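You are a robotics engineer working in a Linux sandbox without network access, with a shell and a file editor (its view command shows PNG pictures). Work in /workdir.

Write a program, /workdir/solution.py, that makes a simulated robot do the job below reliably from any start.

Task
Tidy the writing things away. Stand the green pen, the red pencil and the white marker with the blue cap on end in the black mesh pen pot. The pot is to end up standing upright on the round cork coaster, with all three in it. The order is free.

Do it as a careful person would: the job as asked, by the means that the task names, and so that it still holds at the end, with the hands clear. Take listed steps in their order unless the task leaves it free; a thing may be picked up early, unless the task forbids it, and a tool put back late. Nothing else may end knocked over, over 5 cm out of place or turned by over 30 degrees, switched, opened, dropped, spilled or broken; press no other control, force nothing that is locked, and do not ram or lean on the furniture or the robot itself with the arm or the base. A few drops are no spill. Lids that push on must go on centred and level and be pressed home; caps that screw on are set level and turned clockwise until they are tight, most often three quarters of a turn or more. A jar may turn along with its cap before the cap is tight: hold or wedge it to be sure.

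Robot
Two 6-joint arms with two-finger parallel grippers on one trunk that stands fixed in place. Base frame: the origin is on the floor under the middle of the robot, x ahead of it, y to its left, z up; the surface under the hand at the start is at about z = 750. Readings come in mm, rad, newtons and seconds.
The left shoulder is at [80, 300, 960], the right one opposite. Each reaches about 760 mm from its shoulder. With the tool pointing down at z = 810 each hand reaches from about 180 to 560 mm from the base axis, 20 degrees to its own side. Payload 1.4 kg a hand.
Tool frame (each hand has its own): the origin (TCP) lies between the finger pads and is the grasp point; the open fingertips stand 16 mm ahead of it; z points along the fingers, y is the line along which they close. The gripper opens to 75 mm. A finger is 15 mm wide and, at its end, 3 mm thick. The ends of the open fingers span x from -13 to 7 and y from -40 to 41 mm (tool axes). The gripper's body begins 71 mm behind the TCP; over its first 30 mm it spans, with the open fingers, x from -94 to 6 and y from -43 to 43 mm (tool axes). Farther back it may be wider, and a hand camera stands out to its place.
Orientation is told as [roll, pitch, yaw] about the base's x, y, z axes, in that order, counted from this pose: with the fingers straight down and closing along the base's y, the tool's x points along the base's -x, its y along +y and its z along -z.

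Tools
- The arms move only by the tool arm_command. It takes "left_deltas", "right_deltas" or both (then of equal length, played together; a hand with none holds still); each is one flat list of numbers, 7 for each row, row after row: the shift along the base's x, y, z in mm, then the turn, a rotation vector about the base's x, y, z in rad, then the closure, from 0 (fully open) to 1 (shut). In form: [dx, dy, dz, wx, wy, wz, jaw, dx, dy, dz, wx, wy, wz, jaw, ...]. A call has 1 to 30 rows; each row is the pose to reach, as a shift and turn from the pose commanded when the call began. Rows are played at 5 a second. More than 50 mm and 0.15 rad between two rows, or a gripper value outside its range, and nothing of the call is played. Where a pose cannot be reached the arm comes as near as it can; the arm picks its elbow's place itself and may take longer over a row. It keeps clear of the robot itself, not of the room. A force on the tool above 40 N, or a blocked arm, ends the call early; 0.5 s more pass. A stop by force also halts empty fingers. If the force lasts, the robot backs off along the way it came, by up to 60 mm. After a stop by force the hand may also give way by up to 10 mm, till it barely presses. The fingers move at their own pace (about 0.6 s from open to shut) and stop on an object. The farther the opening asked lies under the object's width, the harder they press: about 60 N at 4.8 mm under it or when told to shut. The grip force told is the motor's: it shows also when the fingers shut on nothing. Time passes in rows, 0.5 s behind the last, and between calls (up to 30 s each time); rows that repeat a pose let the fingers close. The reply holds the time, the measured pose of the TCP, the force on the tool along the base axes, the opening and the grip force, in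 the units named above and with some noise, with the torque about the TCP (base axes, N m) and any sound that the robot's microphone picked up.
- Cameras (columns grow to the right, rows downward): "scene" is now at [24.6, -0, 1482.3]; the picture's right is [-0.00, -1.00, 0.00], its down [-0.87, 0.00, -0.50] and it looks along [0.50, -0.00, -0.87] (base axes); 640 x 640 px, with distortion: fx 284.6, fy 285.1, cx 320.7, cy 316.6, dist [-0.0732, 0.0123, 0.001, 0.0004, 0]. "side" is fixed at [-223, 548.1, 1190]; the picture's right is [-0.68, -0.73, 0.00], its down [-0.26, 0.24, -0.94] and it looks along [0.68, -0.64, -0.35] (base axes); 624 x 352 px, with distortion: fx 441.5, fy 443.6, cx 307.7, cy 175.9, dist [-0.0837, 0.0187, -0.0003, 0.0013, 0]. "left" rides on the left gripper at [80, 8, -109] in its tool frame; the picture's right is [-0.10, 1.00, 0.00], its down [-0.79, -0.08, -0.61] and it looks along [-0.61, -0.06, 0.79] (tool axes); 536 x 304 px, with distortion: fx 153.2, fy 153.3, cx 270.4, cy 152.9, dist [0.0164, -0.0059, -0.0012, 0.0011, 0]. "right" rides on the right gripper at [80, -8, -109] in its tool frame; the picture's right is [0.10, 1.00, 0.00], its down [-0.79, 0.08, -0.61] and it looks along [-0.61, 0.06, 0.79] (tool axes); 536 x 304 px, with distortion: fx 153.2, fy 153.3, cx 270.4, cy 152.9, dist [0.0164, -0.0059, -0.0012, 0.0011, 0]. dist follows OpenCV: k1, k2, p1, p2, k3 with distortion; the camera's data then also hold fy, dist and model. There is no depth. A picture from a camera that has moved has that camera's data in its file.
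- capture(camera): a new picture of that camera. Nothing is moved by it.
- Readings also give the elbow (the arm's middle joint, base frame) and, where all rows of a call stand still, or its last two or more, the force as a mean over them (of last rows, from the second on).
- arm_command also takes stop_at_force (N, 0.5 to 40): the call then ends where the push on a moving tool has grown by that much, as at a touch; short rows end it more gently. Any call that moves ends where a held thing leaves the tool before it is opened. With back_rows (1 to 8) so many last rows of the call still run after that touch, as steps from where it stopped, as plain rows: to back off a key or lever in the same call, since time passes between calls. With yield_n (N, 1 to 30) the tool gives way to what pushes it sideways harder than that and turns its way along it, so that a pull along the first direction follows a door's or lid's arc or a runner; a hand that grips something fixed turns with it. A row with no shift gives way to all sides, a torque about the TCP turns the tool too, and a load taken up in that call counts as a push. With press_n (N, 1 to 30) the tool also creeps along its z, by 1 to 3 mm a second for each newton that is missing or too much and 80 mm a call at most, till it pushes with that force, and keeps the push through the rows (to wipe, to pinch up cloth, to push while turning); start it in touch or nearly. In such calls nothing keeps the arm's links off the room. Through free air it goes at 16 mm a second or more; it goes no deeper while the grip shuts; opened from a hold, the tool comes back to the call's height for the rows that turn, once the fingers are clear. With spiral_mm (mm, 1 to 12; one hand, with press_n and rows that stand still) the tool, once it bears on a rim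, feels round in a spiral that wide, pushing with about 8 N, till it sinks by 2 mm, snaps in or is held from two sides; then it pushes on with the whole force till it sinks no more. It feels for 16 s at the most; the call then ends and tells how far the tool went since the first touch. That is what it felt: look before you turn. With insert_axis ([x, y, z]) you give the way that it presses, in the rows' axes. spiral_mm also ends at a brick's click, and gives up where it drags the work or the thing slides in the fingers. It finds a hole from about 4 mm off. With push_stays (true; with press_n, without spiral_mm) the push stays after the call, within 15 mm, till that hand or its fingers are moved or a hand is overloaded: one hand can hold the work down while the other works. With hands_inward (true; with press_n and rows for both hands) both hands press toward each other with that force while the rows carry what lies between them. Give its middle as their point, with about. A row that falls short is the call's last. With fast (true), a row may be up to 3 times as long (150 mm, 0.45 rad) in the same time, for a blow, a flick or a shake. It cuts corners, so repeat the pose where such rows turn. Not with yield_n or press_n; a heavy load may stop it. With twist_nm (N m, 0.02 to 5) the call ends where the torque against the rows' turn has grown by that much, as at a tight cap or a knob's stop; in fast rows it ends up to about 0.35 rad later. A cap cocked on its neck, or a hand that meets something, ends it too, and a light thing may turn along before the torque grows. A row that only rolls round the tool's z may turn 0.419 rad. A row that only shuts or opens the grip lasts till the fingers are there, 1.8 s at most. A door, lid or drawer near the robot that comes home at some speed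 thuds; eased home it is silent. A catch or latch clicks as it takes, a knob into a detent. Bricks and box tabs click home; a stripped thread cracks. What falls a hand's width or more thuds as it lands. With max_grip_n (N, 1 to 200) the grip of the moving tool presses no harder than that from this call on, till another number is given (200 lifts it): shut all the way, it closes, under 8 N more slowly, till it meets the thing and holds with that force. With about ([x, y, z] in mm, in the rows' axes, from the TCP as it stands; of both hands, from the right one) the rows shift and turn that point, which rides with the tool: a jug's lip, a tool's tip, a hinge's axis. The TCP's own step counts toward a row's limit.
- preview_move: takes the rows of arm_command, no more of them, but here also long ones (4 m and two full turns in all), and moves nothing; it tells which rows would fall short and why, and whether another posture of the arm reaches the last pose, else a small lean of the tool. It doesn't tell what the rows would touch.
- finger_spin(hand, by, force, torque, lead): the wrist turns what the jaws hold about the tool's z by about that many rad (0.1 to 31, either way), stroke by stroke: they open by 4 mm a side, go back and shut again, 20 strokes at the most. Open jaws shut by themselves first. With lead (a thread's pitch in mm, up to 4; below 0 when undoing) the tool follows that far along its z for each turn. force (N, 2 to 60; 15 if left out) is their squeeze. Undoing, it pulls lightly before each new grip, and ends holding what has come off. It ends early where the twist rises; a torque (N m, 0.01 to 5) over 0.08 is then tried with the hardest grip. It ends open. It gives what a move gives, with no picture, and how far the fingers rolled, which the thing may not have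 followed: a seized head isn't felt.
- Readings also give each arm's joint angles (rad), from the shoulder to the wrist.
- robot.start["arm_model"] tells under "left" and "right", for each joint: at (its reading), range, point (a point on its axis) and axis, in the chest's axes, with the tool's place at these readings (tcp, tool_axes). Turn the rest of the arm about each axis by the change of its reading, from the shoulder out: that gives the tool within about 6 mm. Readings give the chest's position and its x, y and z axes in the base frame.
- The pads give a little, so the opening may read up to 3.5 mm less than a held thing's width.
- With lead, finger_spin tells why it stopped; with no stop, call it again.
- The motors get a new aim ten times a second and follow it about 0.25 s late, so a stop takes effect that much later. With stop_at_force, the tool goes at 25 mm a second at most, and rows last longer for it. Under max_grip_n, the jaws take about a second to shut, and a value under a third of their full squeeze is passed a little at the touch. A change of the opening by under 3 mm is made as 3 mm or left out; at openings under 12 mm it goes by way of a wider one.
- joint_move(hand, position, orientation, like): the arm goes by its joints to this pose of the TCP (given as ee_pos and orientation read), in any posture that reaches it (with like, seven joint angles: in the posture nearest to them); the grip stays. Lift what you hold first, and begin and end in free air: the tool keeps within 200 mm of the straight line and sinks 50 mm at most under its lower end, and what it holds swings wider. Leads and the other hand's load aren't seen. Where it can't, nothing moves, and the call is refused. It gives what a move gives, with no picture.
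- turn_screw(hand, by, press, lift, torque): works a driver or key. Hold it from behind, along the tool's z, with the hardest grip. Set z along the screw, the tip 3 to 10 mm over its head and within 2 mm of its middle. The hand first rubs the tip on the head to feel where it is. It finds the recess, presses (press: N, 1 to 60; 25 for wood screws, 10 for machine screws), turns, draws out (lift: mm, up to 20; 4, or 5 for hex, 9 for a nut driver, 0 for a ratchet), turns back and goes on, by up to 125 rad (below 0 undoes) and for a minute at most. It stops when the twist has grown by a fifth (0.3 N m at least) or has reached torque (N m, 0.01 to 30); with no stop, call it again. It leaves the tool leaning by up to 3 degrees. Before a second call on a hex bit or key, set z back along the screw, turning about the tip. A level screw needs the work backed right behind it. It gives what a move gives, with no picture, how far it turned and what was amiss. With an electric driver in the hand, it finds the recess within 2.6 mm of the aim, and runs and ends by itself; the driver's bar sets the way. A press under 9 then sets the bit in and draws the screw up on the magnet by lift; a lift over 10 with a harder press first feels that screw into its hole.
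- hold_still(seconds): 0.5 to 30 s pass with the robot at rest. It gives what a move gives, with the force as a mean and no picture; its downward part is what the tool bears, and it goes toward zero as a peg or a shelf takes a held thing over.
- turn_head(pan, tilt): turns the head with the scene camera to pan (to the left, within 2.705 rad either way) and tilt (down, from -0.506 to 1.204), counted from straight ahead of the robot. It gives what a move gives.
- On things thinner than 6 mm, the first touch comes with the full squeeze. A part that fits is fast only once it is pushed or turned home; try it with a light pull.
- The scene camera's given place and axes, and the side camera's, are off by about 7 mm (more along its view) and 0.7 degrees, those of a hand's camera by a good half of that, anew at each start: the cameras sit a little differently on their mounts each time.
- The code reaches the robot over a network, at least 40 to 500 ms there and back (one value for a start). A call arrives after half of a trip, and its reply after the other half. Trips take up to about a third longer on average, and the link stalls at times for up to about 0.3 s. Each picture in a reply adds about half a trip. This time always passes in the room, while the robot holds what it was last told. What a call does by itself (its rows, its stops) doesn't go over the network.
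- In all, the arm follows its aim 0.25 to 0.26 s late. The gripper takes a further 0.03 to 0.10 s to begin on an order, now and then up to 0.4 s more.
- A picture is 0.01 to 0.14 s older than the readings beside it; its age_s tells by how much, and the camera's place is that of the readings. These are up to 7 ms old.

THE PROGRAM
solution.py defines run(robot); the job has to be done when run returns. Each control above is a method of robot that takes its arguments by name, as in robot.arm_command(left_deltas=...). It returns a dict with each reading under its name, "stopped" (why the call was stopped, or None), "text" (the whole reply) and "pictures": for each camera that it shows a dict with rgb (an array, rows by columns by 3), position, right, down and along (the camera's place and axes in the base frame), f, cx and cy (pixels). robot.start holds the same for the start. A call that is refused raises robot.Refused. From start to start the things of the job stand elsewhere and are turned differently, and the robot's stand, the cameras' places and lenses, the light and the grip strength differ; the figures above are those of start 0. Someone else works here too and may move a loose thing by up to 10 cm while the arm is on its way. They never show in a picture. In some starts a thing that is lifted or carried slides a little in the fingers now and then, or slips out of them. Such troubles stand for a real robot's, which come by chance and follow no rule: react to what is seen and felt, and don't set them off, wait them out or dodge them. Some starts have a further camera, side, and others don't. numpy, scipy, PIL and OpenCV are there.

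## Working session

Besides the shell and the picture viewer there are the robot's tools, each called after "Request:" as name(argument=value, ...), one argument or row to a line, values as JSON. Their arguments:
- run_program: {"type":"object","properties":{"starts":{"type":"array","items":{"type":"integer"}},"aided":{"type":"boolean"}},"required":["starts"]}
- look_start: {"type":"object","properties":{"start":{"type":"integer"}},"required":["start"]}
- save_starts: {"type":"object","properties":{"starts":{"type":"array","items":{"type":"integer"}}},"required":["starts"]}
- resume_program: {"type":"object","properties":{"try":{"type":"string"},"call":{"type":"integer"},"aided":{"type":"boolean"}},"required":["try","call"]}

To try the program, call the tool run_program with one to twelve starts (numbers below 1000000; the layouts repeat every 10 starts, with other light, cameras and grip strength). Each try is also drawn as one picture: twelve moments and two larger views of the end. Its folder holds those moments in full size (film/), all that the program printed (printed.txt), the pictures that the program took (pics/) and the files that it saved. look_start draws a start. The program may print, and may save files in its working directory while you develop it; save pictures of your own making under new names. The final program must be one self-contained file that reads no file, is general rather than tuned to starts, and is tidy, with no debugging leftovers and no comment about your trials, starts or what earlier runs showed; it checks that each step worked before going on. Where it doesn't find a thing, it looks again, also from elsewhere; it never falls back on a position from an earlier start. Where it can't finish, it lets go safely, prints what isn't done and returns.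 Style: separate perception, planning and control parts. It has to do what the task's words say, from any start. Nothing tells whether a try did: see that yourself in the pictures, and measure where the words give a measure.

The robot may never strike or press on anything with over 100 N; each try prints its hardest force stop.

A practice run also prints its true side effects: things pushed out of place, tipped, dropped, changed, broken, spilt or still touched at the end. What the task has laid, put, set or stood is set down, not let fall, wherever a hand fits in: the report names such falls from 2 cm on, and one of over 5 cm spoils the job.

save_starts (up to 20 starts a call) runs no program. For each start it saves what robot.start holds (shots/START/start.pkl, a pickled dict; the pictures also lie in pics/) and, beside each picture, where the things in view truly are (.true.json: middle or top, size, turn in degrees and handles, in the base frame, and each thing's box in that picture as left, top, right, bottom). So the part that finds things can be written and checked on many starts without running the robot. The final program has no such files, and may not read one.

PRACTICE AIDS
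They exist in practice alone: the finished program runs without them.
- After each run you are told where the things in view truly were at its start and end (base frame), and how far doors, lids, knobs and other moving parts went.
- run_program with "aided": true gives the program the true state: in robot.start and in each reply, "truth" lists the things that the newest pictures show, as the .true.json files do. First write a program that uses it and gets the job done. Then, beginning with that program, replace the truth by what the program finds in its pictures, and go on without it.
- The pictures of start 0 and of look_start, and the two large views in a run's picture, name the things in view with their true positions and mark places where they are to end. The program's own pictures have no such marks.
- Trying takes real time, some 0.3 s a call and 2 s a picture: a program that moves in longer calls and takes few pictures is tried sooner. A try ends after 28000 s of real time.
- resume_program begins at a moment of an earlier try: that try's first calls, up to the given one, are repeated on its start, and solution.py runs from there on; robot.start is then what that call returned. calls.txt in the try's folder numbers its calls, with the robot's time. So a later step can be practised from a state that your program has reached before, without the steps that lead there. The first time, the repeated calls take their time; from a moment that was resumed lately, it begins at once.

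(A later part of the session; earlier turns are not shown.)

```bash
cd /workdir; ls -la . src dev | head -100; wc -l src/*.py
```

```text
.:
total 136
drwxr-xr-x  8 agent agent   4096 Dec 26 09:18 .
drwxr-xr-x 22 root  root    4096 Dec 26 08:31 ..
-rw-r--r--  1 agent agent     41 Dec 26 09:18 .gitignore
drwxr-xr-x  3 agent agent   4096 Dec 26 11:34 dev
drwxr-xr-x  2 agent agent   4096 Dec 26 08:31 pics
drwxr-xr-x 24 agent agent   4096 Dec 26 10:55 runs
drwxr-xr-x 22 agent agent   4096 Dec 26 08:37 shots
-rw-r--r--  1 agent agent 102134 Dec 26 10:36 solution.py
drwxr-xr-x  2 agent agent   4096 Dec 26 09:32 src
drwxr-xr-x  3 agent agent   4096 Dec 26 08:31 start0

dev:
total 66180
drwxr-xr-x 3 agent agent     4096 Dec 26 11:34 .
drwxr-xr-x 8 agent agent     4096 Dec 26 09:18 ..
-rw-r--r-- 1 agent agent   105249 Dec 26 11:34 _all.py
-rw-r--r-- 1 agent agent  1759404 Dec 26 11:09 a.png
-rw-r--r-- 1 agent agent  1043683 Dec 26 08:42 b.png
-rw-r--r-- 1 agent agent   598500 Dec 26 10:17 b1.png
-rw-r--r-- 1 agent agent   614208 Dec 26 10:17 b2.png
-rw-r--r-- 1 agent agent      330 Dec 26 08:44 build.py
-rw-r--r-- 1 agent agent 58852920 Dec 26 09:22 cal.pkl
-rw-r--r-- 1 agent agent      374 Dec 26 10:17 co.py
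-rw-r--r-- 1 agent agent     1235 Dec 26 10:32 cp.py
-rw-r--r-- 1 agent agent     1345 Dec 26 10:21 cs.py
-rw-r--r-- 1 agent agent      711 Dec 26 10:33 cv.py
-rw-r--r-- 1 agent agent     1289 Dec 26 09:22 draw.py
-rw-r--r-- 1 agent agent    12309 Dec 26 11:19 e1.py
-rw-r--r-- 1 agent agent     1598 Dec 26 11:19 e2.py
-rw-r--r-- 1 agent agent      354 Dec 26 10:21 ed.py
-rw-r--r-- 1 agent agent     1550 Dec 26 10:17 ev.py
-rw-r--r-- 1 agent agent      812 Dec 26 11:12 fixstat.py
-rw-r--r-- 1 agent agent      798 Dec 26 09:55 fr.py
-rw-r--r-- 1 agent agent      700 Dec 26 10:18 fx.py
-rw-r--r-- 1 agent agent      736 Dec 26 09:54 held.py
-rw-r--r-- 1 agent agent      610 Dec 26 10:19 hv.py
-rw-r--r-- 1 agent agent      497 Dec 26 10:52 jumps.py
-rw-r--r-- 1 agent agent     1932 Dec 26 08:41 kin0.py
-rw-r--r-- 1 agent agent     1251 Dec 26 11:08 land.py
-rw-r--r-- 1 agent agent      982 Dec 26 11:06 lead.py
-rw-r--r-- 1 agent agent      720 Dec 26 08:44 lib.py
-rw-r--r-- 1 agent agent      559 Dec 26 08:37 list.py
-rw-r--r-- 1 agent agent      648 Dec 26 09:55 ly.py
-rw-r--r-- 1 agent agent  2730743 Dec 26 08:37 m5.png
-rw-r--r-- 1 agent agent  1751587 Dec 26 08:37 m9.png
-rw-r--r-- 1 agent agent      733 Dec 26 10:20 mk.py
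-rw-r--r-- 1 agent agent      604 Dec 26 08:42 mont.py
-rw-r--r-- 1 agent agent      943 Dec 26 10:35 o1.txt
-rw-r--r-- 1 agent agent     2035 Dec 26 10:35 o2.txt
-rw-r--r-- 1 agent agent      927 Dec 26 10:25 pv.py
-rw-r--r-- 1 agent agent     3258 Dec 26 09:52 rec.py
-rw-r--r-- 1 agent agent     2411 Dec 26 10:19 redo.py
-rw-r--r-- 1 agent agent      781 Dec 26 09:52 replay.py
-rw-r--r-- 1 agent agent     8115 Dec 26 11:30 s1.txt
-rw-r--r-- 1 agent agent     8138 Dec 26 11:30 s2.txt
-rw-r--r-- 1 agent agent     3602 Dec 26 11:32 s3.txt
-rw-r--r-- 1 agent agent     3636 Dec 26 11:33 s4.txt
-rw-r--r-- 1 agent agent     8354 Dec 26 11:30 sim.py
drwxr-xr-x 2 agent agent     4096 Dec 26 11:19 src_v1
-rw-r--r-- 1 agent agent     1482 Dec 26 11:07 stiff.py
-rw-r--r-- 1 agent agent      239 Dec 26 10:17 t.sh
-rw-r--r-- 1 agent agent      552 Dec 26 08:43 t1.py
-rw-r--r-- 1 agent agent     1498 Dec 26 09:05 t10.py
-rw-r--r-- 1 agent agent      920 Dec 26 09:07 t11.py
-rw-r--r-- 1 agent agent      558 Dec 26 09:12 t12.py
-rw-r--r-- 1 agent agent     2256 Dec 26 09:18 t13.py
-rw-r--r-- 1 agent agent      439 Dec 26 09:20 t14.py
-rw-r--r-- 1 agent agent     1258 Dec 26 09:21 t15.py
-rw-r--r-- 1 agent agent      893 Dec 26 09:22 t16.py
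-rw-r--r-- 1 agent agent     1294 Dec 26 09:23 t17.py
-rw-r--r-- 1 agent agent     2417 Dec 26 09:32 t18.py
-rw-r--r-- 1 agent agent      617 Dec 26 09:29 t19.py
-rw-r--r-- 1 agent agent     1008 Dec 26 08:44 t2.py
-rw-r--r-- 1 agent agent     2322 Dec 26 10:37 t20.pkl
-rw-r--r-- 1 agent agent     1314 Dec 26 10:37 t20.py
-rw-r--r-- 1 agent agent     1178 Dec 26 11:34 t21.py
-rw-r--r-- 1 agent agent      870 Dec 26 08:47 t3.py
-rw-r--r-- 1 agent agent      499 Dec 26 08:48 t4.py
-rw-r--r-- 1 agent agent     1462 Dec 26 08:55 t5.py
-rw-r--r-- 1 agent agent     1051 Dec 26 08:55 t6.py
-rw-r--r-- 1 agent agent     2537 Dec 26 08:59 t7.py
-rw-r--r-- 1 agent agent     2223 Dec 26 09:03 t8.py
-rw-r--r-- 1 agent agent      738 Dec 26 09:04 t9.py
-rw-r--r-- 1 agent agent     2676 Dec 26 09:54 tr.py
-rw-r--r-- 1 agent agent     1128 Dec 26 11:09 tri.py
-rw-r--r-- 1 agent agent     1349 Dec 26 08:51 x1.py

src:
total 128
drwxr-xr-x 2 agent agent  4096 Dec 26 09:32 .
drwxr-xr-x 8 agent agent  4096 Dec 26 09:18 ..
-rw-r--r-- 1 agent agent  9097 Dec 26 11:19 a_base.py
-rw-r--r-- 1 agent agent  8488 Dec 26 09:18 a_model.py
-rw-r--r-- 1 agent agent  7420 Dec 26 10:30 b_view.py
-rw-r--r-- 1 agent agent  9479 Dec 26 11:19 c_desk.py
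-rw-r--r-- 1 agent agent 16227 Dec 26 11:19 d_things.py
-rw-r--r-- 1 agent agent  3464 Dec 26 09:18 e_calib.py
-rw-r--r-- 1 agent agent 22591 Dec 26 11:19 f_plan.py
   258 src/a_base.py
   170 src/a_model.py
   149 src/b_view.py
   180 src/c_desk.py
   319 src/d_things.py
    75 src/e_calib.py
   430 src/f_plan.py
   225 src/g_control.py
   410 src/h_job.py
  2216 total
```

```bash
cd /workdir; cat src/a_base.py src/a_model.py
```

```text
"""Stand a pen, a pencil and a marker in the mesh pot, and the pot on the coaster.

Parts: geometry, the things of the job, perception (pictures to places), planning
(places to paths), control (paths to calls) and the job.  Units: mm, rad, newtons.

The head camera's picture of the desk defines the frame in which everything is found
and planned.  Each hand picture is matched against it, which tells where that hand
really is, whatever its motors read.
"""
import itertools
from collections import Counter
from contextlib import suppress
from dataclasses import dataclass, field, replace
from functools import cached_property, lru_cache

import cv2
import numpy as np
from scipy import ndimage
from scipy.spatial import cKDTree
from scipy.spatial.distance import cdist
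from scipy.spatial.transform import Rotation

# ======================================================================
# Geometry
# ======================================================================

UP = np.array([0.0, 0.0, 1.0])
TOOL_DOWN = np.diag([-1.0, 1.0, -1.0])
OCTAHEDRON = np.concatenate([np.eye(3), -np.eye(3)])
HANDS = ("left", "right")


def norm(v):
    return np.sqrt(np.sum(np.square(v), axis=-1))


def unit(v):
    v = np.asarray(v, float)
    return v / np.maximum(norm(v), 1e-9)[..., None]


def turn(vector):
    return Rotation.from_rotvec(vector).as_matrix()


def rotvec(matrix):
    return Rotation.from_matrix(matrix).as_rotvec()


def wrapped(angle):
    return (angle + np.pi) % (2 * np.pi) - np.pi


def heading(angle):
    """Level unit vectors at these angles from the base's x."""
    angle = np.asarray(angle, float)
    return np.stack([np.cos(angle), np.sin(angle), np.zeros_like(angle)], -1)


def bearing(v):
    return np.arctan2(v[..., 1], v[..., 0])


def at_height(points, z):
    points = np.asarray(points, float)
    return np.concatenate([points[..., :2], np.zeros_like(points[..., :1]) + np.asarray(z)[..., None]], -1)


def ramp(x, low, high):
    return np.clip((x - low) / (high - low), 0, 1)


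def all_pairings(*values):
    """Every combination of the given lists, as one flat array for each list."""
    return [grid.ravel() for grid in np.meshgrid(*values, indexing="ij")]


def circle(radius, count):
    return radius * heading(np.arange(count) * 2 * np.pi / count)


def frame(first, toward):
    """Right-handed axes (columns): the first as given, the second as near to toward as it can be."""
    first, toward = np.broadcast_arrays(first, toward)
    third = unit(np.cross(first, toward))
    return np.stack([first, np.cross(third, first), third], -1)


def spheres(centres, radius):
    """Rows of x, y, z and radius."""
    centres = np.reshape(centres, (-1, 3))
    return np.column_stack([centres, np.full(len(centres), radius)])


def carried(pose, balls):
    return np.column_stack([pose.apply(balls[:, :3]), balls[:, 3]])


def segment_distance(points, start, end):
    along = end - start
    share = np.clip(np.sum((points - start) * along, -1) / np.sum(along * along, -1), 0, 1)
    return norm(points - start - share[..., None] * along)


def climb(score, seeds, sigma, rounds=9, keep=10, brood=14):
    """The best parameters that a narrowing random search finds from the seeds, and their score."""
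    random = np.random.default_rng(1)
    params = np.asarray(seeds, float)
    for k in range(rounds):
        best = params[np.argsort(-score(params))[:keep]]
        offspring = np.repeat(best, brood, 0)
        params = np.concatenate([best, offspring + random.normal(size=offspring.shape) * sigma * 0.72 ** k])
    values = score(params)
    return params[np.argmax(values)], float(values.max())


@dataclass(frozen=True)
class Pose:
    """A place p and axes R (columns), or stacks of them."""
    p: np.ndarray
    R: np.ndarray

    def __matmul__(self, other):
        return Pose(self.p + self.R @ other.p, self.R @ other.R)

    def __getitem__(self, index):
        return Pose(self.p[index], self.R[index])

    def inverse(self):
        return Pose(-self.R.T @ self.p, self.R.T)

    def apply(self, points):
        points = np.asarray(points, float)
        return points @ np.swapaxes(self.R, -1, -2) + (self.p[..., None, :] if points.ndim > 1 else self.p)

    def shifted(self, shift):
        return Pose(self.p + shift, self.R)

    def nudged(self, step):
        """Shifted by step[:3] and turned about its own place by step[3:], in the base's axes."""
        return Pose(self.p + step[:3], turn(step[3:]) @ self.R)

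    def step_to(self, other):
        return np.concatenate([other.p - self.p, rotvec(other.R @ self.R.T)])


# ======================================================================
# The things of the job
# ======================================================================

DESK_Z = 750.0
POT_RADIUS, POT_INSIDE, POT_HEIGHT, POT_FLOOR = 40.0, 36.5, 98.0, 3.0
COASTER_RADIUS, COASTER_HEIGHT = 50.0, 6.0


@dataclass(frozen=True)
class Kind:
    """A writing thing.  Bands are (colour, from, to, radius, weight), counted from its back end."""
    name: str
    length: float
    radius: float
    bands: tuple
    grips: tuple


MARKER = Kind("marker", 135, 9.0, (("blue", 0, 8, 7.5, 1.5), ("white", 8, 87, 8.3, 0.6),
                                   ("blue", 89, 135, 9.0, 1.5)), (16, 119))
PEN = Kind("pen", 142, 5.0, (("green", 9.5, 57.5, 4.8, 1.2), ("green", 61, 90.5, 4.8, 1.2),
                             ("dark", 90.5, 122.5, 4.8, 0.5)), (22, 116))
PENCIL = Kind("pencil", 172, 4.0, (("red", 24.5, 160, 3.8, 0.7), ("reddish", 0, 160, 3.8, 0.7),
                                   ("pink", 0, 10.5, 3.8, 1.2), ("white", 10.5, 24.5, 3.8, 1.2)), (36, 140))
KINDS = (MARKER, PEN, PENCIL)


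@dataclass(frozen=True)
class Rod:
    """A writing thing in place: its back end and the direction toward its front end."""
    kind: Kind
    back: np.ndarray
    axis: np.ndarray

    def at(self, s):
        return self.back + np.multiply.outer(s, self.axis)

    @property
    def ends(self):
        return self.at([0.0, self.kind.length])

    @property
    def middle(self):
        return self.at(self.kind.length / 2)

    @property
    def spheres(self):
        radius = self.kind.radius
        return spheres(self.at(np.linspace(radius / 2, self.kind.length - radius / 2, 20)), radius)

    def distance(self, points):
        """How far points are from its middle line, seen from above."""
        return segment_distance(points[..., :2], *self.ends[:, :2])

    def moved(self, pose):
        return Rod(self.kind, pose.apply(self.back), pose.R @ self.axis)

    def shifted(self, shift):
        return Rod(self.kind, self.back + shift, self.axis)


def pot_spheres(pot):
    levels = np.array([POT_HEIGHT - 2, 84, 70, 56, 42, 28, 15, 4])
    return spheres(pot + circle(POT_RADIUS - 2, 28) + levels[:, None, None] * UP, 2.5)


@dataclass
class Scene:
    """What is known of the desk.

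    The pot is given by the middle of its underside, the coaster by that of its top.
    Presumed names the things that did not show, and are taken to be hidden in or under the pot as before.
    """
    pot: np.ndarray = None
    coaster: np.ndarray = None
    lying: dict = field(default_factory=dict)
    potted: dict = field(default_factory=dict)
    presumed: set = field(default_factory=set)

    def missing(self):
        found = {"pot": self.pot is not None, "coaster": self.coaster is not None}
        found.update({kind.name: kind in self.lying or kind in self.potted for kind in KINDS})
        return [name for name in found if not found[name]]

    def off_centre(self):
        return norm(self.pot[:2] - self.coaster[:2])

    def ground(self, places):
        """The level at which the pot would stand at these places."""
        if self.coaster is None:
            return np.full(np.shape(places)[:-1], DESK_Z)
        return DESK_Z + COASTER_HEIGHT * ramp(norm(places[..., :2] - self.coaster[:2]), 92, 48)

    def room_for_pot(self, places):
        """How far the pot would be from the nearest lying rod at these places."""
        gaps = [rod.distance(places) - rod.kind.radius - POT_RADIUS for rod in self.lying.values()]
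        return np.min([np.full(np.shape(places)[:-1], 100.0)] + gaps, 0)

    def move_pot(self, place):
        self.potted = {kind: rod.shifted(place - self.pot) for kind, rod in self.potted.items()}
        self.pot = place

    def obstacles(self, without=()):
        """The things as spheres, but for the rods or the "pot" named, and a coaster under such a rod."""
        parts = [np.empty((0, 4))] + [rod.spheres for kind, rod in self.lying.items() if kind not in without]
        taken = [rod for kind, rod in self.lying.items() if kind in without]
        if self.coaster is not None and all(rod.distance(self.coaster) > COASTER_RADIUS + 5 for rod in taken):
            parts.append(spheres(self.coaster - 3 * UP + np.r_[circle(47, 28), circle(25, 8)], 3))
        if self.pot is not None and "pot" not in without:
            parts += [pot_spheres(self.pot)] + [rod.spheres for rod in self.potted.values()]
        return np.concatenate(parts)


# ======================================================================
# The robot's shape and kinematics
# ======================================================================

def axis_turns(axis, angles):
    """Rotation matrices about the base's x (0), y (1) or z (2)."""
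    angles = np.asarray(angles, float)
    i, j = (axis + 1) % 3, (axis + 2) % 3
    out = np.zeros(angles.shape + (3, 3))
    out[..., axis, axis] = 1
    out[..., i, i] = out[..., j, j] = np.cos(angles)
    out[..., j, i] = np.sin(angles)
    out[..., i, j] = -np.sin(angles)
    return out


BODY = (((-94, 7, -45, 45, -60), (-94, 7, -45, 45, -88)), ((-72, -16, -28, 28, -88), (-72, -16, -28, 28, -195)))
CAMERA = (((73, 102, -20, 20, -102), (73, 102, -20, 20, -132)), ((-16, 75, -12, 12, -114), (-16, 75, -12, 12, -124)))
FINGERTIP = np.array([[-6.0, 0, 16], [5.5, 0, 16]])
OPEN = 75.0


def finger(width):
    """The finger on the +y side as prisms between two rectangles, each (x0, x1, y0, y1, z)."""
    y = width / 2
    tip, waist, root = (-6, 5.5, y, y + 2.6, 16), (-38, 7, y, y + 9, -20), (-94, 7, y, y + 25, -60)
    return (tip, waist), (waist, root)


def prism_points(prism, spacing):
    faces = [np.array([[x0, y0, z], [x1, y0, z], [x1, y1, z], [x0, y1, z]], float) for x0, x1, y0, y1, z in prism]
    edges = [(face[k], face[k - 1]) for face in faces for k in range(4)] + list(zip(*faces))
    points = np.concatenate([np.linspace(a, b, int(norm(b - a) / spacing) + 2) for a, b in edges])
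    return np.unique(points.round(3), axis=0)


@lru_cache(None)
def hand_parts(width, spacing=12, camera=True):
    """The hand's convex parts, as points along their edges in the tool frame."""
    fingers = [prism_points(prism, spacing) * [1, side, 1] for prism in finger(width) for side in (1, -1)]
    return fingers + [prism_points(prism, spacing) for prism in BODY + CAMERA * camera]


@lru_cache(None)
def hand_corners(width):
    return np.unique(np.concatenate(hand_parts(width, 1000)), axis=0)


def hand_distance(points, width):
    """How far points of the tool frame lie from the hand's surface; below zero inside it."""
    x, y, z = points[..., 0], np.abs(points[..., 1]), points[..., 2]
    nearest = np.inf
    for front, back in np.array(finger(width) + BODY + CAMERA, np.float32):
        slope = (back - front)[:4] / (front[4] - back[4])
        behind = np.clip(front[4] - z, 0, front[4] - back[4])
        low_x, high_x, low_y, high_y = ((front[k] + slope[k] * behind - value) / np.hypot(1, slope[k])
                                        for k, value in enumerate((x, x, y, y)))
        out = np.maximum(low_x, -high_x), np.maximum(low_y, -high_y), np.maximum(z - front[4], back[4] - z)
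        outside = np.sqrt(sum(np.maximum(part, 0) ** 2 for part in out))
        nearest = np.minimum(nearest, outside + np.minimum(np.maximum.reduce(out), 0))
    return nearest


def hand_spheres(width):
    """A coarse cover of the hand."""
    y = width / 2
    half = np.array([[-2, y + 2, 6, 12], [-14, y + 4, -14, 22], [-20, y + 10, -45, 28], [-65, y + 10, -50, 28],
                     [-20, 22, -75, 33], [-68, 22, -75, 33]])
    return np.concatenate([half, half * [1, -1, 1, 1], [[87, 0, -117, 28], [45, 0, -119, 18]]])


class Kinematics:
    """Closed-form kinematics of one arm.  All methods take stacks of postures or poses.

    A posture is: swing, shoulder, elbow, wrist pitch, wrist yaw, roll; all zero with
    the upper arm upright and the forearm and the tool pointing ahead.
    """

    JOINTS = [0, 1, 3, 4, 5, 6]
    ZERO = np.array([0, 0, np.pi / 2, 0, np.pi / 2, 0])
    AXES = [2, 1, 1, 1, 2, 0]
    TOOL_AHEAD = np.array([[0.0, 0, 1], [0, 1, 0], [-1, 0, 0]])
    RESERVE = np.array([0.1, 0.1, 0.12, 0.16, 0.25, 0.1])
    LINK_RADIUS = 42.0

    def __init__(self, model, chest):
        chain = Pose(np.array(chest, float), np.eye(3))
        points, signs = [], []
        for joint, zero, about in zip(self.JOINTS, self.ZERO, self.AXES):
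            axis, point = unit(model["axis"][joint]), np.array(model["point"][joint], float)
            points.append(chain.apply(point))
            signs.append(np.sign((chain.R @ axis)[about]))
            spin = turn(axis * (zero - model["at"][joint]))
            chain = chain @ Pose(point - spin @ point, spin)
        self.signs = np.array(signs)
        limits = np.sort((np.array(model["range"])[self.JOINTS].T - self.ZERO) * self.signs, axis=0)
        self.limits = limits + [self.RESERVE, -self.RESERVE]
        self.base = at_height(points[0], points[1][2])
        self.offset = points[1][0] - points[0][0]
        self.upper = points[2][2] - points[1][2]
        self.fore = (points[3] - points[2]) * [1, 0, 1]
        self.wrist = points[4][0] - points[3][0]
        self.tcp = (chain.apply(model["tcp"]) - points[3] - [self.wrist, 0, 0]) * [1, 0, 1] @ self.TOOL_AHEAD

    def posture(self, readings):
        return (np.array(readings, float)[self.JOINTS] - self.ZERO) * self.signs

    def links(self, q):
        """Places of shoulder, elbow, wrist pitch, wrist yaw and TCP, and the six links' axes."""
        q = np.asarray(q, float)
        frames = [axis_turns(2, q[..., 0])]
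        for k in range(1, 6):
            frames.append(frames[-1] @ axis_turns(self.AXES[k], q[..., k]))
        frames[5] = frames[5] @ self.TOOL_AHEAD
        shoulder = self.base + self.offset * frames[0][..., 0]
        elbow = shoulder + self.upper * frames[1][..., 2]
        pitch = elbow + frames[2] @ self.fore
        yaw = pitch + self.wrist * frames[3][..., 0]
        return [shoulder, elbow, pitch, yaw, yaw + frames[5] @ self.tcp], frames

    def pose(self, q):
        places, frames = self.links(q)
        return Pose(places[4], frames[5])

    def bones(self, q):
        """The middle lines of upper arm, elbow, forearm, wrist, wrist motor and gripper motor."""
        (shoulder, elbow, pitch, yaw, _), frames = self.links(q)
        knuckle = elbow + frames[2] @ [50.0, 0, self.fore[2]]
        lines = [(shoulder, elbow), (elbow, knuckle), (knuckle, pitch), (pitch, yaw),
                 (yaw, yaw + 42 * frames[3][..., 2]), (yaw, yaw + 70 * frames[5][..., 2])]
        return np.stack([np.stack(line, -2) for line in lines], -3)

    def balls(self, q):
        """Middles of balls of LINK_RADIUS that make up the arm."""
        bones = self.bones(q)
        return np.concatenate([np.linspace(bones[..., k, 0, :], bones[..., k, 1, :], count + 1, axis=-2)[..., 1:, :]
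                               for k, count in enumerate((6, 2, 5, 2, 1, 2))], -2)

    def spheres(self, q, width):
        """Arm and hand in one posture as spheres."""
        return np.concatenate([spheres(self.balls(q), self.LINK_RADIUS), carried(self.pose(q), hand_spheres(width))])

    def jacobian(self, q, point):
        """How a point that rides with the tool shifts, and the tool turns, with each joint."""
        places, frames = self.links(q)
        axes = np.stack([frame[..., k] for frame, k in zip(frames, (2, 1, 1, 1, 2, 2))], -2)
        pivots = np.stack([np.broadcast_to(self.base, places[0].shape), *places[:4], places[3]], -2)
        arms = (places[4] + frames[5] @ point)[..., None, :] - pivots
        return np.swapaxes(np.concatenate([np.cross(axes, arms), axes], -1), -1, -2)

    def solve(self, pose):
        """Postures for TCP poses, and how far (rad) each is from a limit; below zero if out of reach."""
        centre = pose.p - pose.R @ self.tcp - self.base
        swing = bearing(centre)
        local = axis_turns(2, -swing) @ pose.R @ self.TOOL_AHEAD.T
        pitch = wrapped(np.arctan2(-local[..., 2, 0], local[..., 0, 0]) - np.pi / 2) + np.pi / 2
        yaw = np.arcsin(np.clip(local[..., 1, 0], -1, 1))
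        roll = np.arctan2(-local[..., 1, 2], local[..., 1, 1])
        out = norm(centre[..., :2]) - self.offset - self.wrist * np.cos(pitch)
        up = centre[..., 2] + self.wrist * np.sin(pitch)
        fore = norm(self.fore)
        cosine = (out ** 2 + up ** 2 - self.upper ** 2 - fore ** 2) / (2 * self.upper * fore)
        bend = np.arccos(np.clip(cosine, -1, 1))
        shoulder = np.arctan2(out, up) - np.arctan2(fore * np.sin(bend), self.upper + fore * np.cos(bend))
        elbow = bend - np.arctan2(self.fore[0], self.fore[2])
        q = np.stack([swing, shoulder, elbow, pitch - shoulder - elbow, yaw, roll], -1)
        margin = np.minimum(q - self.limits[0], self.limits[1] - q).min(-1)
        return q, np.minimum(margin, 1.5 * (0.93 - cosine))
```

```bash
cd /workdir; cat src/f_plan.py
```

```text
# ======================================================================
# Planning: free space and routes
# ======================================================================

class Space:
    """Where one arm may move: over the front strip of the desk, clear of things and of the other arm.

    How deep the strip is depends on the level; to the sides of the job's things it narrows.
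    """

    ROUTE_MARGIN = 22.0
    LEVELS, DEPTHS, SIDE_DEPTH = (790, 800, 880, 910), (350, 420, 420, 355), 300

    def __init__(self, kin, desk, scene, other_arm, without=()):
        self.kin, self.desk = kin, desk
        self.obstacles = np.concatenate([scene.obstacles(without), other_arm + [0, 0, 0, 12]]).astype(np.float32)
        things = scene.obstacles()[:, :3]
        self.depths = np.clip(np.max(desk.depth(things), initial=0) + 30, self.DEPTHS, (420, *self.DEPTHS[1:]))
        self.span = np.percentile(desk.sideways(things), (0, 100)) + (-40, 40) if len(things) else (-np.inf, np.inf)

    def room(self, points):
        """How far points are from what stands at the back of the desk, and from the robot's stand."""
        sideways = self.desk.sideways(points)
        narrowed = np.maximum(max(self.DEPTHS) - np.abs(sideways - np.clip(sideways, *self.span)), self.SIDE_DEPTH)
        back = np.minimum(np.interp(points[..., 2], self.LEVELS, self.depths), narrowed) - self.desk.depth(points)
        shelf = np.maximum(points[..., 0] - 135, points[..., 2] - 897)
        return np.minimum(np.minimum(back, shelf), norm(points[..., :2]) - 70)

    def ball_clearance(self, centres, radii, floor):
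        apart = cdist(centres.reshape(-1, 3), self.obstacles[:, :3]) - self.obstacles[:, 3]
        gaps = np.minimum(apart.min(1).reshape(centres.shape[:-1]), centres[..., 2] - floor)
        return np.min(gaps - radii, -1)

    def clearance(self, q, width, load=None, floor=DESK_Z):
        """The least gap at each of the postures q, with a load given as spheres in the tool frame."""
        pose, balls = self.kin.pose(q), self.kin.balls(q)[:, 2:]
        corners = pose.apply(hand_corners(round(width)))
        local = (self.obstacles[:, :3] - pose.p[:, None].astype(np.float32)) @ pose.R.astype(np.float32)
        elbow, foot = self.kin.links(q)[0][1][:, None], self.kin.base - 60 * UP
        gaps = [np.min(hand_distance(local, width) - self.obstacles[:, 3], 1),
                np.min(np.minimum(self.room(corners), corners[..., 2] - floor), 1),
                np.min(segment_distance(corners, foot, elbow), 1) - 55,
                np.min(self.room(balls), 1) - self.kin.LINK_RADIUS,
                self.ball_clearance(balls, self.kin.LINK_RADIUS, DESK_Z)]
        if load is not None:
            gaps.append(self.ball_clearance(pose.apply(load[:, :3]), load[:, 3], floor))
        return np.min(gaps, 0)

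    def detours(self, start, goal):
        """Paths by way of two postures each, the straight one among them."""
        def raised(q, heights):
            pose = self.kin.pose(q)
            postures, margin = self.kin.solve(Pose(pose.p + heights[:, None] * UP, np.tile(pose.R, (len(heights), 1, 1))))
            return np.where(margin[:, None] > -0.05, postures, q)

        random, count = np.random.default_rng(6), 500
        size = np.linspace(0, 1, count)
        ends = [raised(q, 170 * random.uniform(0, 1, count) * np.minimum(6 * size, 1)) for q in (start, goal)]
        vias = [a + (b - a) * random.uniform(0, 0.5, (count, 1)) * random.integers(2, size=(count, 1))
                + 0.45 * size[:, None] ** 2 * random.normal(size=(count, 6)) for a, b in (ends, ends[::-1])]
        low, high = np.minimum.reduce([self.kin.limits[0], start, goal]), np.maximum.reduce([self.kin.limits[1], start, goal])
        return np.stack(np.broadcast_arrays(start, *np.clip(vias, low, high), goal), 1)

    def route(self, start, goal, width, load=None):
        """A short path of postures that keeps its margin, or nears obstacles only as its ends do; or None."""
        paths = self.detours(start, goal)
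        middles = self.kin.pose(subdivided(paths, 4)).p
        legs = norm(np.diff(paths, axis=1) * [2, 2, 1.5, 1, 1, 0.7]).sum(1)
        cost = 150 * legs + norm(np.diff(middles, axis=1)).sum(1)
        if load is not None:
            cost += np.mean(4 * np.maximum(70 - self.desk.depth(middles), 0) + middles[..., 2], 1)
        at_start, at_goal = self.clearance(np.array([start, goal]), width, load)
        best = (-6.0, None)
        for path in paths[np.argsort(cost)]:
            fine, way = evenly(self.kin, path, 14.0)
            wanted = np.minimum(np.minimum(at_start + 0.1 * way, at_goal + 0.1 * (way[-1] - way)), self.ROUTE_MARGIN)
            spare = np.min(self.clearance(fine, width, load) - wanted)
            if spare > -1.5:
                return path
            best = max(best, (spare, path), key=lambda found: found[0])
        return best[1]


def subdivided(path, parts):
    """Paths of postures with each leg cut into so many parts."""
    shares = np.arange(parts)[:, None] / parts
    legs = path[..., :-1, None, :] + shares * np.diff(path, axis=-2)[..., None, :]
    return np.concatenate([legs.reshape(path.shape[:-2] + (-1, 6)), path[..., -1:, :]], -2)


def way_along(kin, path, lever):
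    """How far the hand has gone at each posture; a turn counts with the given lever."""
    pose = kin.pose(path)
    turns = norm(rotvec(pose.R[1:] @ np.swapaxes(pose.R[:-1], 1, 2)))
    return np.r_[0, np.cumsum(np.maximum(norm(np.diff(pose.p, axis=0)), lever * turns) + 1e-6)]


def resampled(path, way, wanted):
    return np.column_stack([np.interp(wanted, way, joint) for joint in path.T])


def evenly(kin, path, spacing):
    """A path's postures at even steps of the hand, and the way up to each."""
    path = subdivided(path, 8)
    way = way_along(kin, path, 130)
    wanted = np.linspace(0, way[-1], int(way[-1] / spacing) + 2)
    return resampled(path, way, wanted), wanted


def straight(start, goal, count=7):
    """Poses along the straight line between two."""
    steps = np.linspace(0, 1, count)[:, None] * start.step_to(goal)
    return Pose(start.p + steps[:, :3], turn(steps[:, 3:]) @ start.R)


def reach_and_clearance(space, poses, width, floor=DESK_Z):
    """For stacks of poses that an arm passes in turn: the postures, the least margin and the least clearance."""
    postures, margins = map(np.array, zip(*map(space.kin.solve, poses)))
    margin, clearance = margins.min(0), np.full(margins.shape[1], -50.0)
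    reached = np.flatnonzero(margin > 0)
    for batch in np.array_split(reached, len(reached) // 150 + 1):
        if len(batch):
            clearance[batch] = np.min([space.clearance(q[batch], width, floor=floor) for q in postures], 0)
    return postures, margin, clearance


# ======================================================================
# Planning: picking, standing and laying rods
# ======================================================================

HOVER = 55.0


@dataclass(frozen=True)
class Grasp:
    """A rod in a hand's tool frame, and the opening with which the hand comes to it."""
    hand: str
    held: Rod
    width: float

    def pose(self, rod):
        """The tool's pose that has the rod, lying on the desk, in this grasp."""
        R = frame(rod.axis, -UP) @ frame(self.held.axis, UP).T
        return Pose(rod.back - R @ self.held.back, R)


def hovering(kin, pose, height=HOVER):
    """The pose lifted; near the end of the arm's reach also drawn in a little."""
    inward = at_height(kin.base - pose.p, 0)
    return pose.shifted(height * (UP + 0.6 * ramp(norm(inward), 400, 500)[..., None] * unit(inward)))


def skimming(pose, kind):
    """The pose lifted until the fingertips just clear the rod."""
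    return pose.shifted((2 * kind.radius + 4) * UP)


def between_pads(points):
    """Whether points of the tool frame lie between the ends of the fingers."""
    x, z = points[..., 0], points[..., 2]
    return (z < 16) & (z > -25) & (x < 6) & (x > -6 - 0.89 * (16 - z))


def holds(kind, stations):
    """The ways to take a lying rod at these stations, with the fingertips on the desk."""
    for station, tilt, sign in itertools.product(stations, np.radians([-30, -20, -10, 0, 10, 18, 25]), (1, -1)):
        axis, down = sign * np.array([np.cos(tilt), 0, np.sin(tilt)]), np.array([-np.sin(tilt), 0, np.cos(tilt)])
        line = (np.max(FINGERTIP @ down) - kind.radius) * down + np.arange(-50, 50, 0.5)[:, None] * axis
        pinched = line[between_pads(line)]
        if len(pinched) >= 22:
            grip = pinched[np.argmin(np.abs(pinched[:, 0] - max(pinched[:, 0].mean(), -6)))]
            yield Rod(kind, grip - station * axis, axis)


def pick_merit(space, grasp, rod, spare=3.0):
    """How good a grasp is to reach and to hold; None if it cannot be made and lifted with room to spare."""
    pose = grasp.pose(rod)
    poses = [pose, skimming(pose, rod.kind), hovering(space.kin, pose)]
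    _, (margin,), (clearance,) = reach_and_clearance(space, [pose[None] for pose in poses], grasp.width, -np.inf)
    swept = straight(pose, poses[-1], 5).apply(grasp.held.spheres[:, :3])
    gaps = space.ball_clearance(swept, rod.kind.radius, -np.inf)
    if clearance < spare or gaps.min() < min(gaps[0], 12) - 7 + spare:
        return None
    tips = pose.apply([[0, side * (grasp.width / 2 + 1), 16] for side in (-1, 1)])
    pinched = np.sum(between_pads(grasp.held.at(np.arange(rod.kind.length))))
    return (0.6 * min(clearance, 15) + 25 * min(margin, 0.25) + 5 * space.desk.bare(tips).mean()
            + 0.4 * grasp.width + 0.5 * min(pinched, 19))


@dataclass(frozen=True)
class Insertion:
    """Tool poses with the rod over the pot, on its floor, and after letting go; params is what they came from."""
    hover: Pose
    seated: Pose
    away: Pose
    params: np.ndarray
    merit: float


def release_width(kind):
    return 2 * kind.radius + 14


def insertion_poses(scene, held, params):
    """Tool poses and the rod's clearance for: azimuth, lean, the lean's side, and the offset at half height."""
    azimuth, lean, side = params[:, :3].T
    lean, kind = np.clip(lean, 0.07, 0.45), held.kind
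    top, foot = sorted(held.ends, key=norm)
    up = np.cos(lean)[:, None] * UP + np.sin(lean)[:, None] * heading(azimuth + side)
    R = frame(up, heading(azimuth)) @ frame(unit(top - foot), UP).T
    middle = scene.pot + at_height(params[:, 3:], POT_HEIGHT / 2)
    on_floor, at_mouth, over_mouth = (middle + up * (level - POT_HEIGHT / 2) / up[:, 2:]
                                      for level in (POT_FLOOR + 1, POT_HEIGHT, POT_HEIGHT + 24))
    gap = POT_INSIDE - np.maximum(norm((on_floor - scene.pot)[:, :2]), norm((at_mouth - scene.pot)[:, :2]))
    for rod in scene.potted.values():
        apart = segment_distance(rod.spheres[:, :3], on_floor[:, None], (over_mouth + 60 * up)[:, None])
        gap = np.minimum(gap, apart.min(1) - rod.kind.radius + 2)
    seated = Pose(on_floor - R @ foot, R)
    away = seated.shifted(-55 * R[..., 2] + 8 * UP)
    return seated.shifted(over_mouth - on_floor), seated, away, gap - kind.radius


def plan_insertion(space, scene, held, like=None, rounds=5):
    """The best way to stand the held rod in the pot, close to the insertion like if given; or None."""
    def merit(params, thorough=True):
        hover, seated, away, gap = insertion_poses(scene, held, params)
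        value = np.minimum(gap, 11) + 0.1 * gap - 3 * params[:, 2] ** 2 - 12 * np.abs(params[:, 1] - 0.28)
        if like is not None:
            value -= 5 * np.minimum(norm(wrapped(params - like.params)[:, :3] * [1, 2, 0.5]), 1)
        if not thorough:
            margin = np.min([space.kin.solve(pose)[1] for pose in (hover, seated, away)], 0)
            return value + 25 * np.minimum(margin, 0.25) - 100 * (margin <= 0)
        poses = [seated, seated.shifted(0.3 * (hover.p - seated.p)), hover, away]
        _, margin, clearance = reach_and_clearance(space, poses, release_width(held.kind))
        return value + 25 * np.minimum(margin, 0.25) + 0.8 * np.minimum(clearance, 14) - 100 * ((clearance < 1) | (gap < 0))

    random, count = np.random.default_rng(7), 2500
    seeds = np.column_stack([random.uniform(-np.pi, np.pi, count), random.uniform(0.1, 0.42, count),
                             random.normal(0, 0.5, count), random.normal(0, 9, (count, 2))])
    seeds = seeds[np.argsort(-merit(seeds, False) + random.normal(0, 2, count))[:30 + 20 * rounds]]
    seeds = seeds if like is None else np.vstack([seeds, like.params])
    params, value = climb(merit, seeds, np.array([0.15, 0.05, 0.2, 4, 4]), rounds, keep=5, brood=12)
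    if value < -40:
        return None
    hover, seated, away, _ = insertion_poses(scene, held, params[None])
    return Insertion(hover[0], seated[0], away[0], params, value)


def ranked_grasps(spaces, rod, stations, failed):
    """Reachable grasps of a lying rod with their merits; those like the failed ones count less."""
    ranked = []
    for hand, held in itertools.product(HANDS, holds(rod.kind, stations)):
        for slack in (24, 14):
            grasp = Grasp(hand, held, 2 * rod.kind.radius + slack)
            merit = pick_merit(spaces[hand], grasp, rod)
            if merit is not None:
                alike = sum(other.hand == hand and norm(other.held.back - held.back) < 40 for other in failed)
                ranked.append((merit - 3 * alike ** 2, grasp))
                break
    return sorted(ranked, key=lambda entry: -entry[0])


def any_grasp(spaces, rod, failed):
    """The best grasp anywhere along a lying rod, or None."""
    ranked = ranked_grasps(spaces, rod, np.linspace(*rod.kind.grips, 5), failed)
    return ranked[0][1] if ranked else None


def plan_potting(spaces, scene, rod, failed):
    """The best grasp of a lying rod together with an insertion for it, or None."""
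    plans = []
    for merit, grasp in ranked_grasps(spaces, rod, rod.kind.grips, failed):
        insertion = plan_insertion(spaces[grasp.hand], scene, grasp.held, rounds=1)
        if insertion:
            kin = spaces[grasp.hand].kin
            change = norm(kin.solve(grasp.pose(rod))[0] - kin.solve(insertion.hover)[0])
            plans.append((merit + insertion.merit - 2 * change, grasp, insertion))
    return max(plans, key=lambda plan: plan[0])[1:] if plans else None


def plan_laying(space, held, near):
    """Tool poses that lay the held rod on free desk in the neighbourhood of near; the best first."""
    places = desk_places(space.desk)
    places = places[(np.abs(space.desk.depth(places) - 160) < 90) & (norm(places[:, :2] - near[:2]) < 400)]
    random = np.random.default_rng(8)
    places = places[random.integers(len(places), size=1200)]
    tilt = np.clip(np.arctan(held.axis[2] / held.axis[0]), -0.55, 0.45)
    in_tool = frame(np.array([np.cos(tilt), 0, np.sin(tilt)]), UP)
    R = frame(heading(random.uniform(-np.pi, np.pi, len(places))), -UP) @ in_tool.T
    lowest = min(np.min(FINGERTIP @ R[0, 2]), np.min(held.ends @ R[0, 2]) - held.kind.radius)
    poses = Pose(at_height(places - R @ held.middle, DESK_Z - lowest), R)
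    passed = [poses, hovering(space.kin, poses)]
    _, margin, clearance = reach_and_clearance(space, passed, release_width(held.kind), -np.inf)
    along = poses.apply(held.spheres[:, :3])
    gap = np.minimum(clearance, space.ball_clearance(along, held.kind.radius, -np.inf))
    merit = (np.minimum(gap, 55) + 60 * np.minimum(margin, 0.25) - 0.15 * norm(places[:, :2] - near[:2])
             + 30 * space.desk.bare(along).mean(1) + 0.5 * np.minimum(space.desk.depth(along).min(1), 90))
    return [poses[k] for k in np.argsort(-merit) if gap[k] > 5]


# ======================================================================
# Planning: carrying the pot, and looking on
# ======================================================================

RIM_WIDTH, RIM_DEPTH, RIM_APPROACH, POT_LIFT = 22.0, 14.0, 80.0, 18.0


@dataclass(frozen=True)
class Carry:
    """A hand's grip on the pot's wall (the tool, from the pot's underside), and where and how far turned it ends."""
    hand: str
    grip: Pose
    goal: np.ndarray
    twist: float
    merit: float

    def pose(self, pot, share=0.0):
        return Pose(pot, turn(share * self.twist * UP)) @ self.grip


def backed(pose, distance):
    """The pose drawn back along the fingers."""
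    return pose.shifted(-distance * pose.R[..., 2])


def pot_outline(pot):
    return np.concatenate([pot + circle(POT_RADIUS, 6) + level * UP for level in (0, POT_HEIGHT)])


def staging_places(desk, scene):
    """Some free places for the pot, apart from each other and well within both hands' reach; the best first."""
    places = desk_places(desk)[::7]
    places = places[(np.abs(desk.depth(places) - 165) < 85) & (norm(places - scene.pot) > 70)]
    gap = scene.room_for_pot(places)
    if scene.coaster is not None:
        gap = np.minimum(gap, norm(places - scene.coaster) - COASTER_RADIUS - POT_RADIUS + 30)
    merit = np.minimum(gap, 80) + 40 * desk.bare(places) - 0.25 * norm(places[:, :2] - [380, 0])
    taken = []
    for place in places[gap > 35][np.argsort(-merit[gap > 35])]:
        if len(taken) < 8 and all(norm(place - other) > 80 for other in taken):
            taken.append(place)
    return taken


def plan_carry(hand, space, bare_space, scene, goal, failed, like=None):
    """The best way for a hand to take the pot by its wall and bring it to goal, or None.

    space has the pot among its obstacles, bare_space has not.  Grips like those of failed carries count less.
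    """
    side, tilt, flip = all_pairings(np.arange(48) * np.pi / 24, np.radians(np.arange(-50, 51, 10)), (1, -1))
    outward = heading(side)
    ahead = np.sin(tilt)[:, None] * np.cross(UP, outward) - np.cos(tilt)[:, None] * UP
    R = np.roll(frame(flip[:, None] * outward, ahead), 1, -1)
    grips = Pose((POT_RADIUS - 1.5) * outward + (POT_HEIGHT - RIM_DEPTH) * UP, R)
    poses = [grips.shifted(scene.pot - back * ahead) for back in (0, 25, 50, RIM_APPROACH)]
    _, margin, clearance = reach_and_clearance(space, poses, RIM_WIDTH)
    merit = np.minimum(clearance, 8) * 2 + 25 * np.minimum(margin, 0.25) - 5 * tilt ** 2
    if scene.potted:
        rods = np.concatenate([rod.spheres for rod in scene.potted.values()])
        merit += 0.6 * np.minimum(np.min([np.min(hand_distance((rods[:, :3] - pose.p[:, None]) @ R, RIM_WIDTH) - rods[:, 3], 1)
                                          for pose in poses], 0), 22)
    if like is not None:
        merit -= 8 * np.minimum(norm(rotvec(R @ like.grip.R.T)), 1)
    merit -= 3 * sum(norm(grips.p - other.grip.p) < 25 for other in failed if other.hand == hand) ** 2
    taken = np.flatnonzero(clearance > 1)
    taken, twist = all_pairings(taken[np.argsort(-merit[taken])[:90]], np.arange(-1.6, 1.7, 0.4))
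    poses = []
    for share, lift, back in ((0, POT_LIFT, 0), (0.33, POT_LIFT, 0), (0.67, POT_LIFT, 0), (1, 0, 0), (1, 0, RIM_APPROACH)):
        turned = axis_turns(2, share * twist)
        offsets = np.einsum("nij,nj->ni", turned, grips.p[taken] - back * ahead[taken])
        poses.append(Pose(scene.pot + share * (goal - scene.pot) + lift * UP + offsets, turned @ R[taken]))
    _, margin, clearance = reach_and_clearance(bare_space, poses, RIM_WIDTH)
    merit = np.where(clearance > 3, merit[taken] + 25 * np.minimum(margin, 0.25) - 2.5 * np.abs(twist), -np.inf)
    if not np.isfinite(merit).any():
        return None
    best = np.argmax(merit)
    return Carry(hand, grips[taken[best]], goal, float(twist[best]), float(merit[best]))


def in_sight(eyes, points, blockers):
    """Whether no sphere stands between each eye and each of its points."""
    apart = segment_distance(blockers[:, :3], eyes[..., None, None, :], points[..., None, :])
    return np.all(apart > blockers[:, 3], -1)


def plan_lookout(space, mount, half_field, targets, blockers, now, distance=250.0):
    """Postures from which a hand's camera sees the targets past the blockers, and enough desk; the best first."""
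    def visible(tool, points):
        local = (points - tool.p[:, None]) @ tool.R
        seen = (local - mount.p) @ mount.R
        inside = np.all(np.abs(seen[..., :2]) < half_field * seen[..., 2:], -1)
        return inside & in_sight(mount.p, local, hand_spheres(OPEN)[:-2] - [0, 0, 0, 3])

    random, count = np.random.default_rng(9), 9000
    centre = targets.mean(0)
    rise = random.uniform(0.45, 1.15, count)[:, None]
    back = np.cos(rise) * heading(random.uniform(-np.pi, np.pi, count)) + np.sin(rise) * UP
    eye = centre + back * distance * random.uniform(0.75, 1.45, (count, 1))
    ahead = unit(-back + random.normal(0, 0.35, (count, 3)) - 0.3 * UP)
    R = np.roll(frame(ahead, random.normal(size=(count, 3))), 2, -1)
    tool = Pose(eye - R @ mount.p, R)
    postures, margin = space.kin.solve(tool)
    taken = np.flatnonzero(margin > 0.03)[:1500]
    taken = taken[np.argsort(-visible(tool[taken], targets).mean(1), kind="stable")[:350]]
    if not len(taken):
        return postures[taken]
    tool, eye, postures = tool[taken], eye[taken], postures[taken]
    seen = np.mean(visible(tool, targets) & in_sight(eye, targets, blockers), 1)
    wood = space.desk.points[::16, ::16][space.desk.mask[::16, ::16] > 0]
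    wood = wood[np.argsort(norm(wood - centre))[:150]]
    grain = np.sum(visible(tool, wood) & (norm(wood - eye[:, None]) < 430), 1)
    from_head = segment_distance(space.kin.balls(postures)[:, -8:, None], space.desk.eye, targets).min(1) > 55
    baseline = norm(np.cross(unit(eye - centre), unit(space.desk.eye - centre)))
    clearance = space.clearance(postures, OPEN)
    merit = (60 * seen + 0.4 * np.minimum(grain, 70) + 8 * from_head.mean(1) + 20 * baseline + 0.3 * np.minimum(clearance, 55)
             - 0.08 * np.abs(norm(eye - centre) - distance) - 3 * norm(postures - now))
    good = np.flatnonzero((clearance > 22) & (seen > 0.4))
    return postures[good[np.argsort(-merit[good])]]


def plan_parking(hand, space):
    """A posture near the shoulder, out of the head camera's way, in which the hand faces the desk."""
    side = 1 if hand == "left" else -1
    back, inward = all_pairings(np.arange(0, 121, 20.0), np.arange(0, 101, 20.0))
    places = np.column_stack([280 - back, side * (310 - inward), np.full_like(back, 985)])
    poses = Pose(places, np.tile(turn([-0.35 * side, -0.22, 0]) @ TOOL_DOWN, (len(places), 1, 1)))
    (postures,), _, clearance = reach_and_clearance(space, [poses], OPEN)
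    return postures[np.argmax(np.minimum(clearance, 10) - 0.2 * np.hypot(back, 1.5 * inward))]
```

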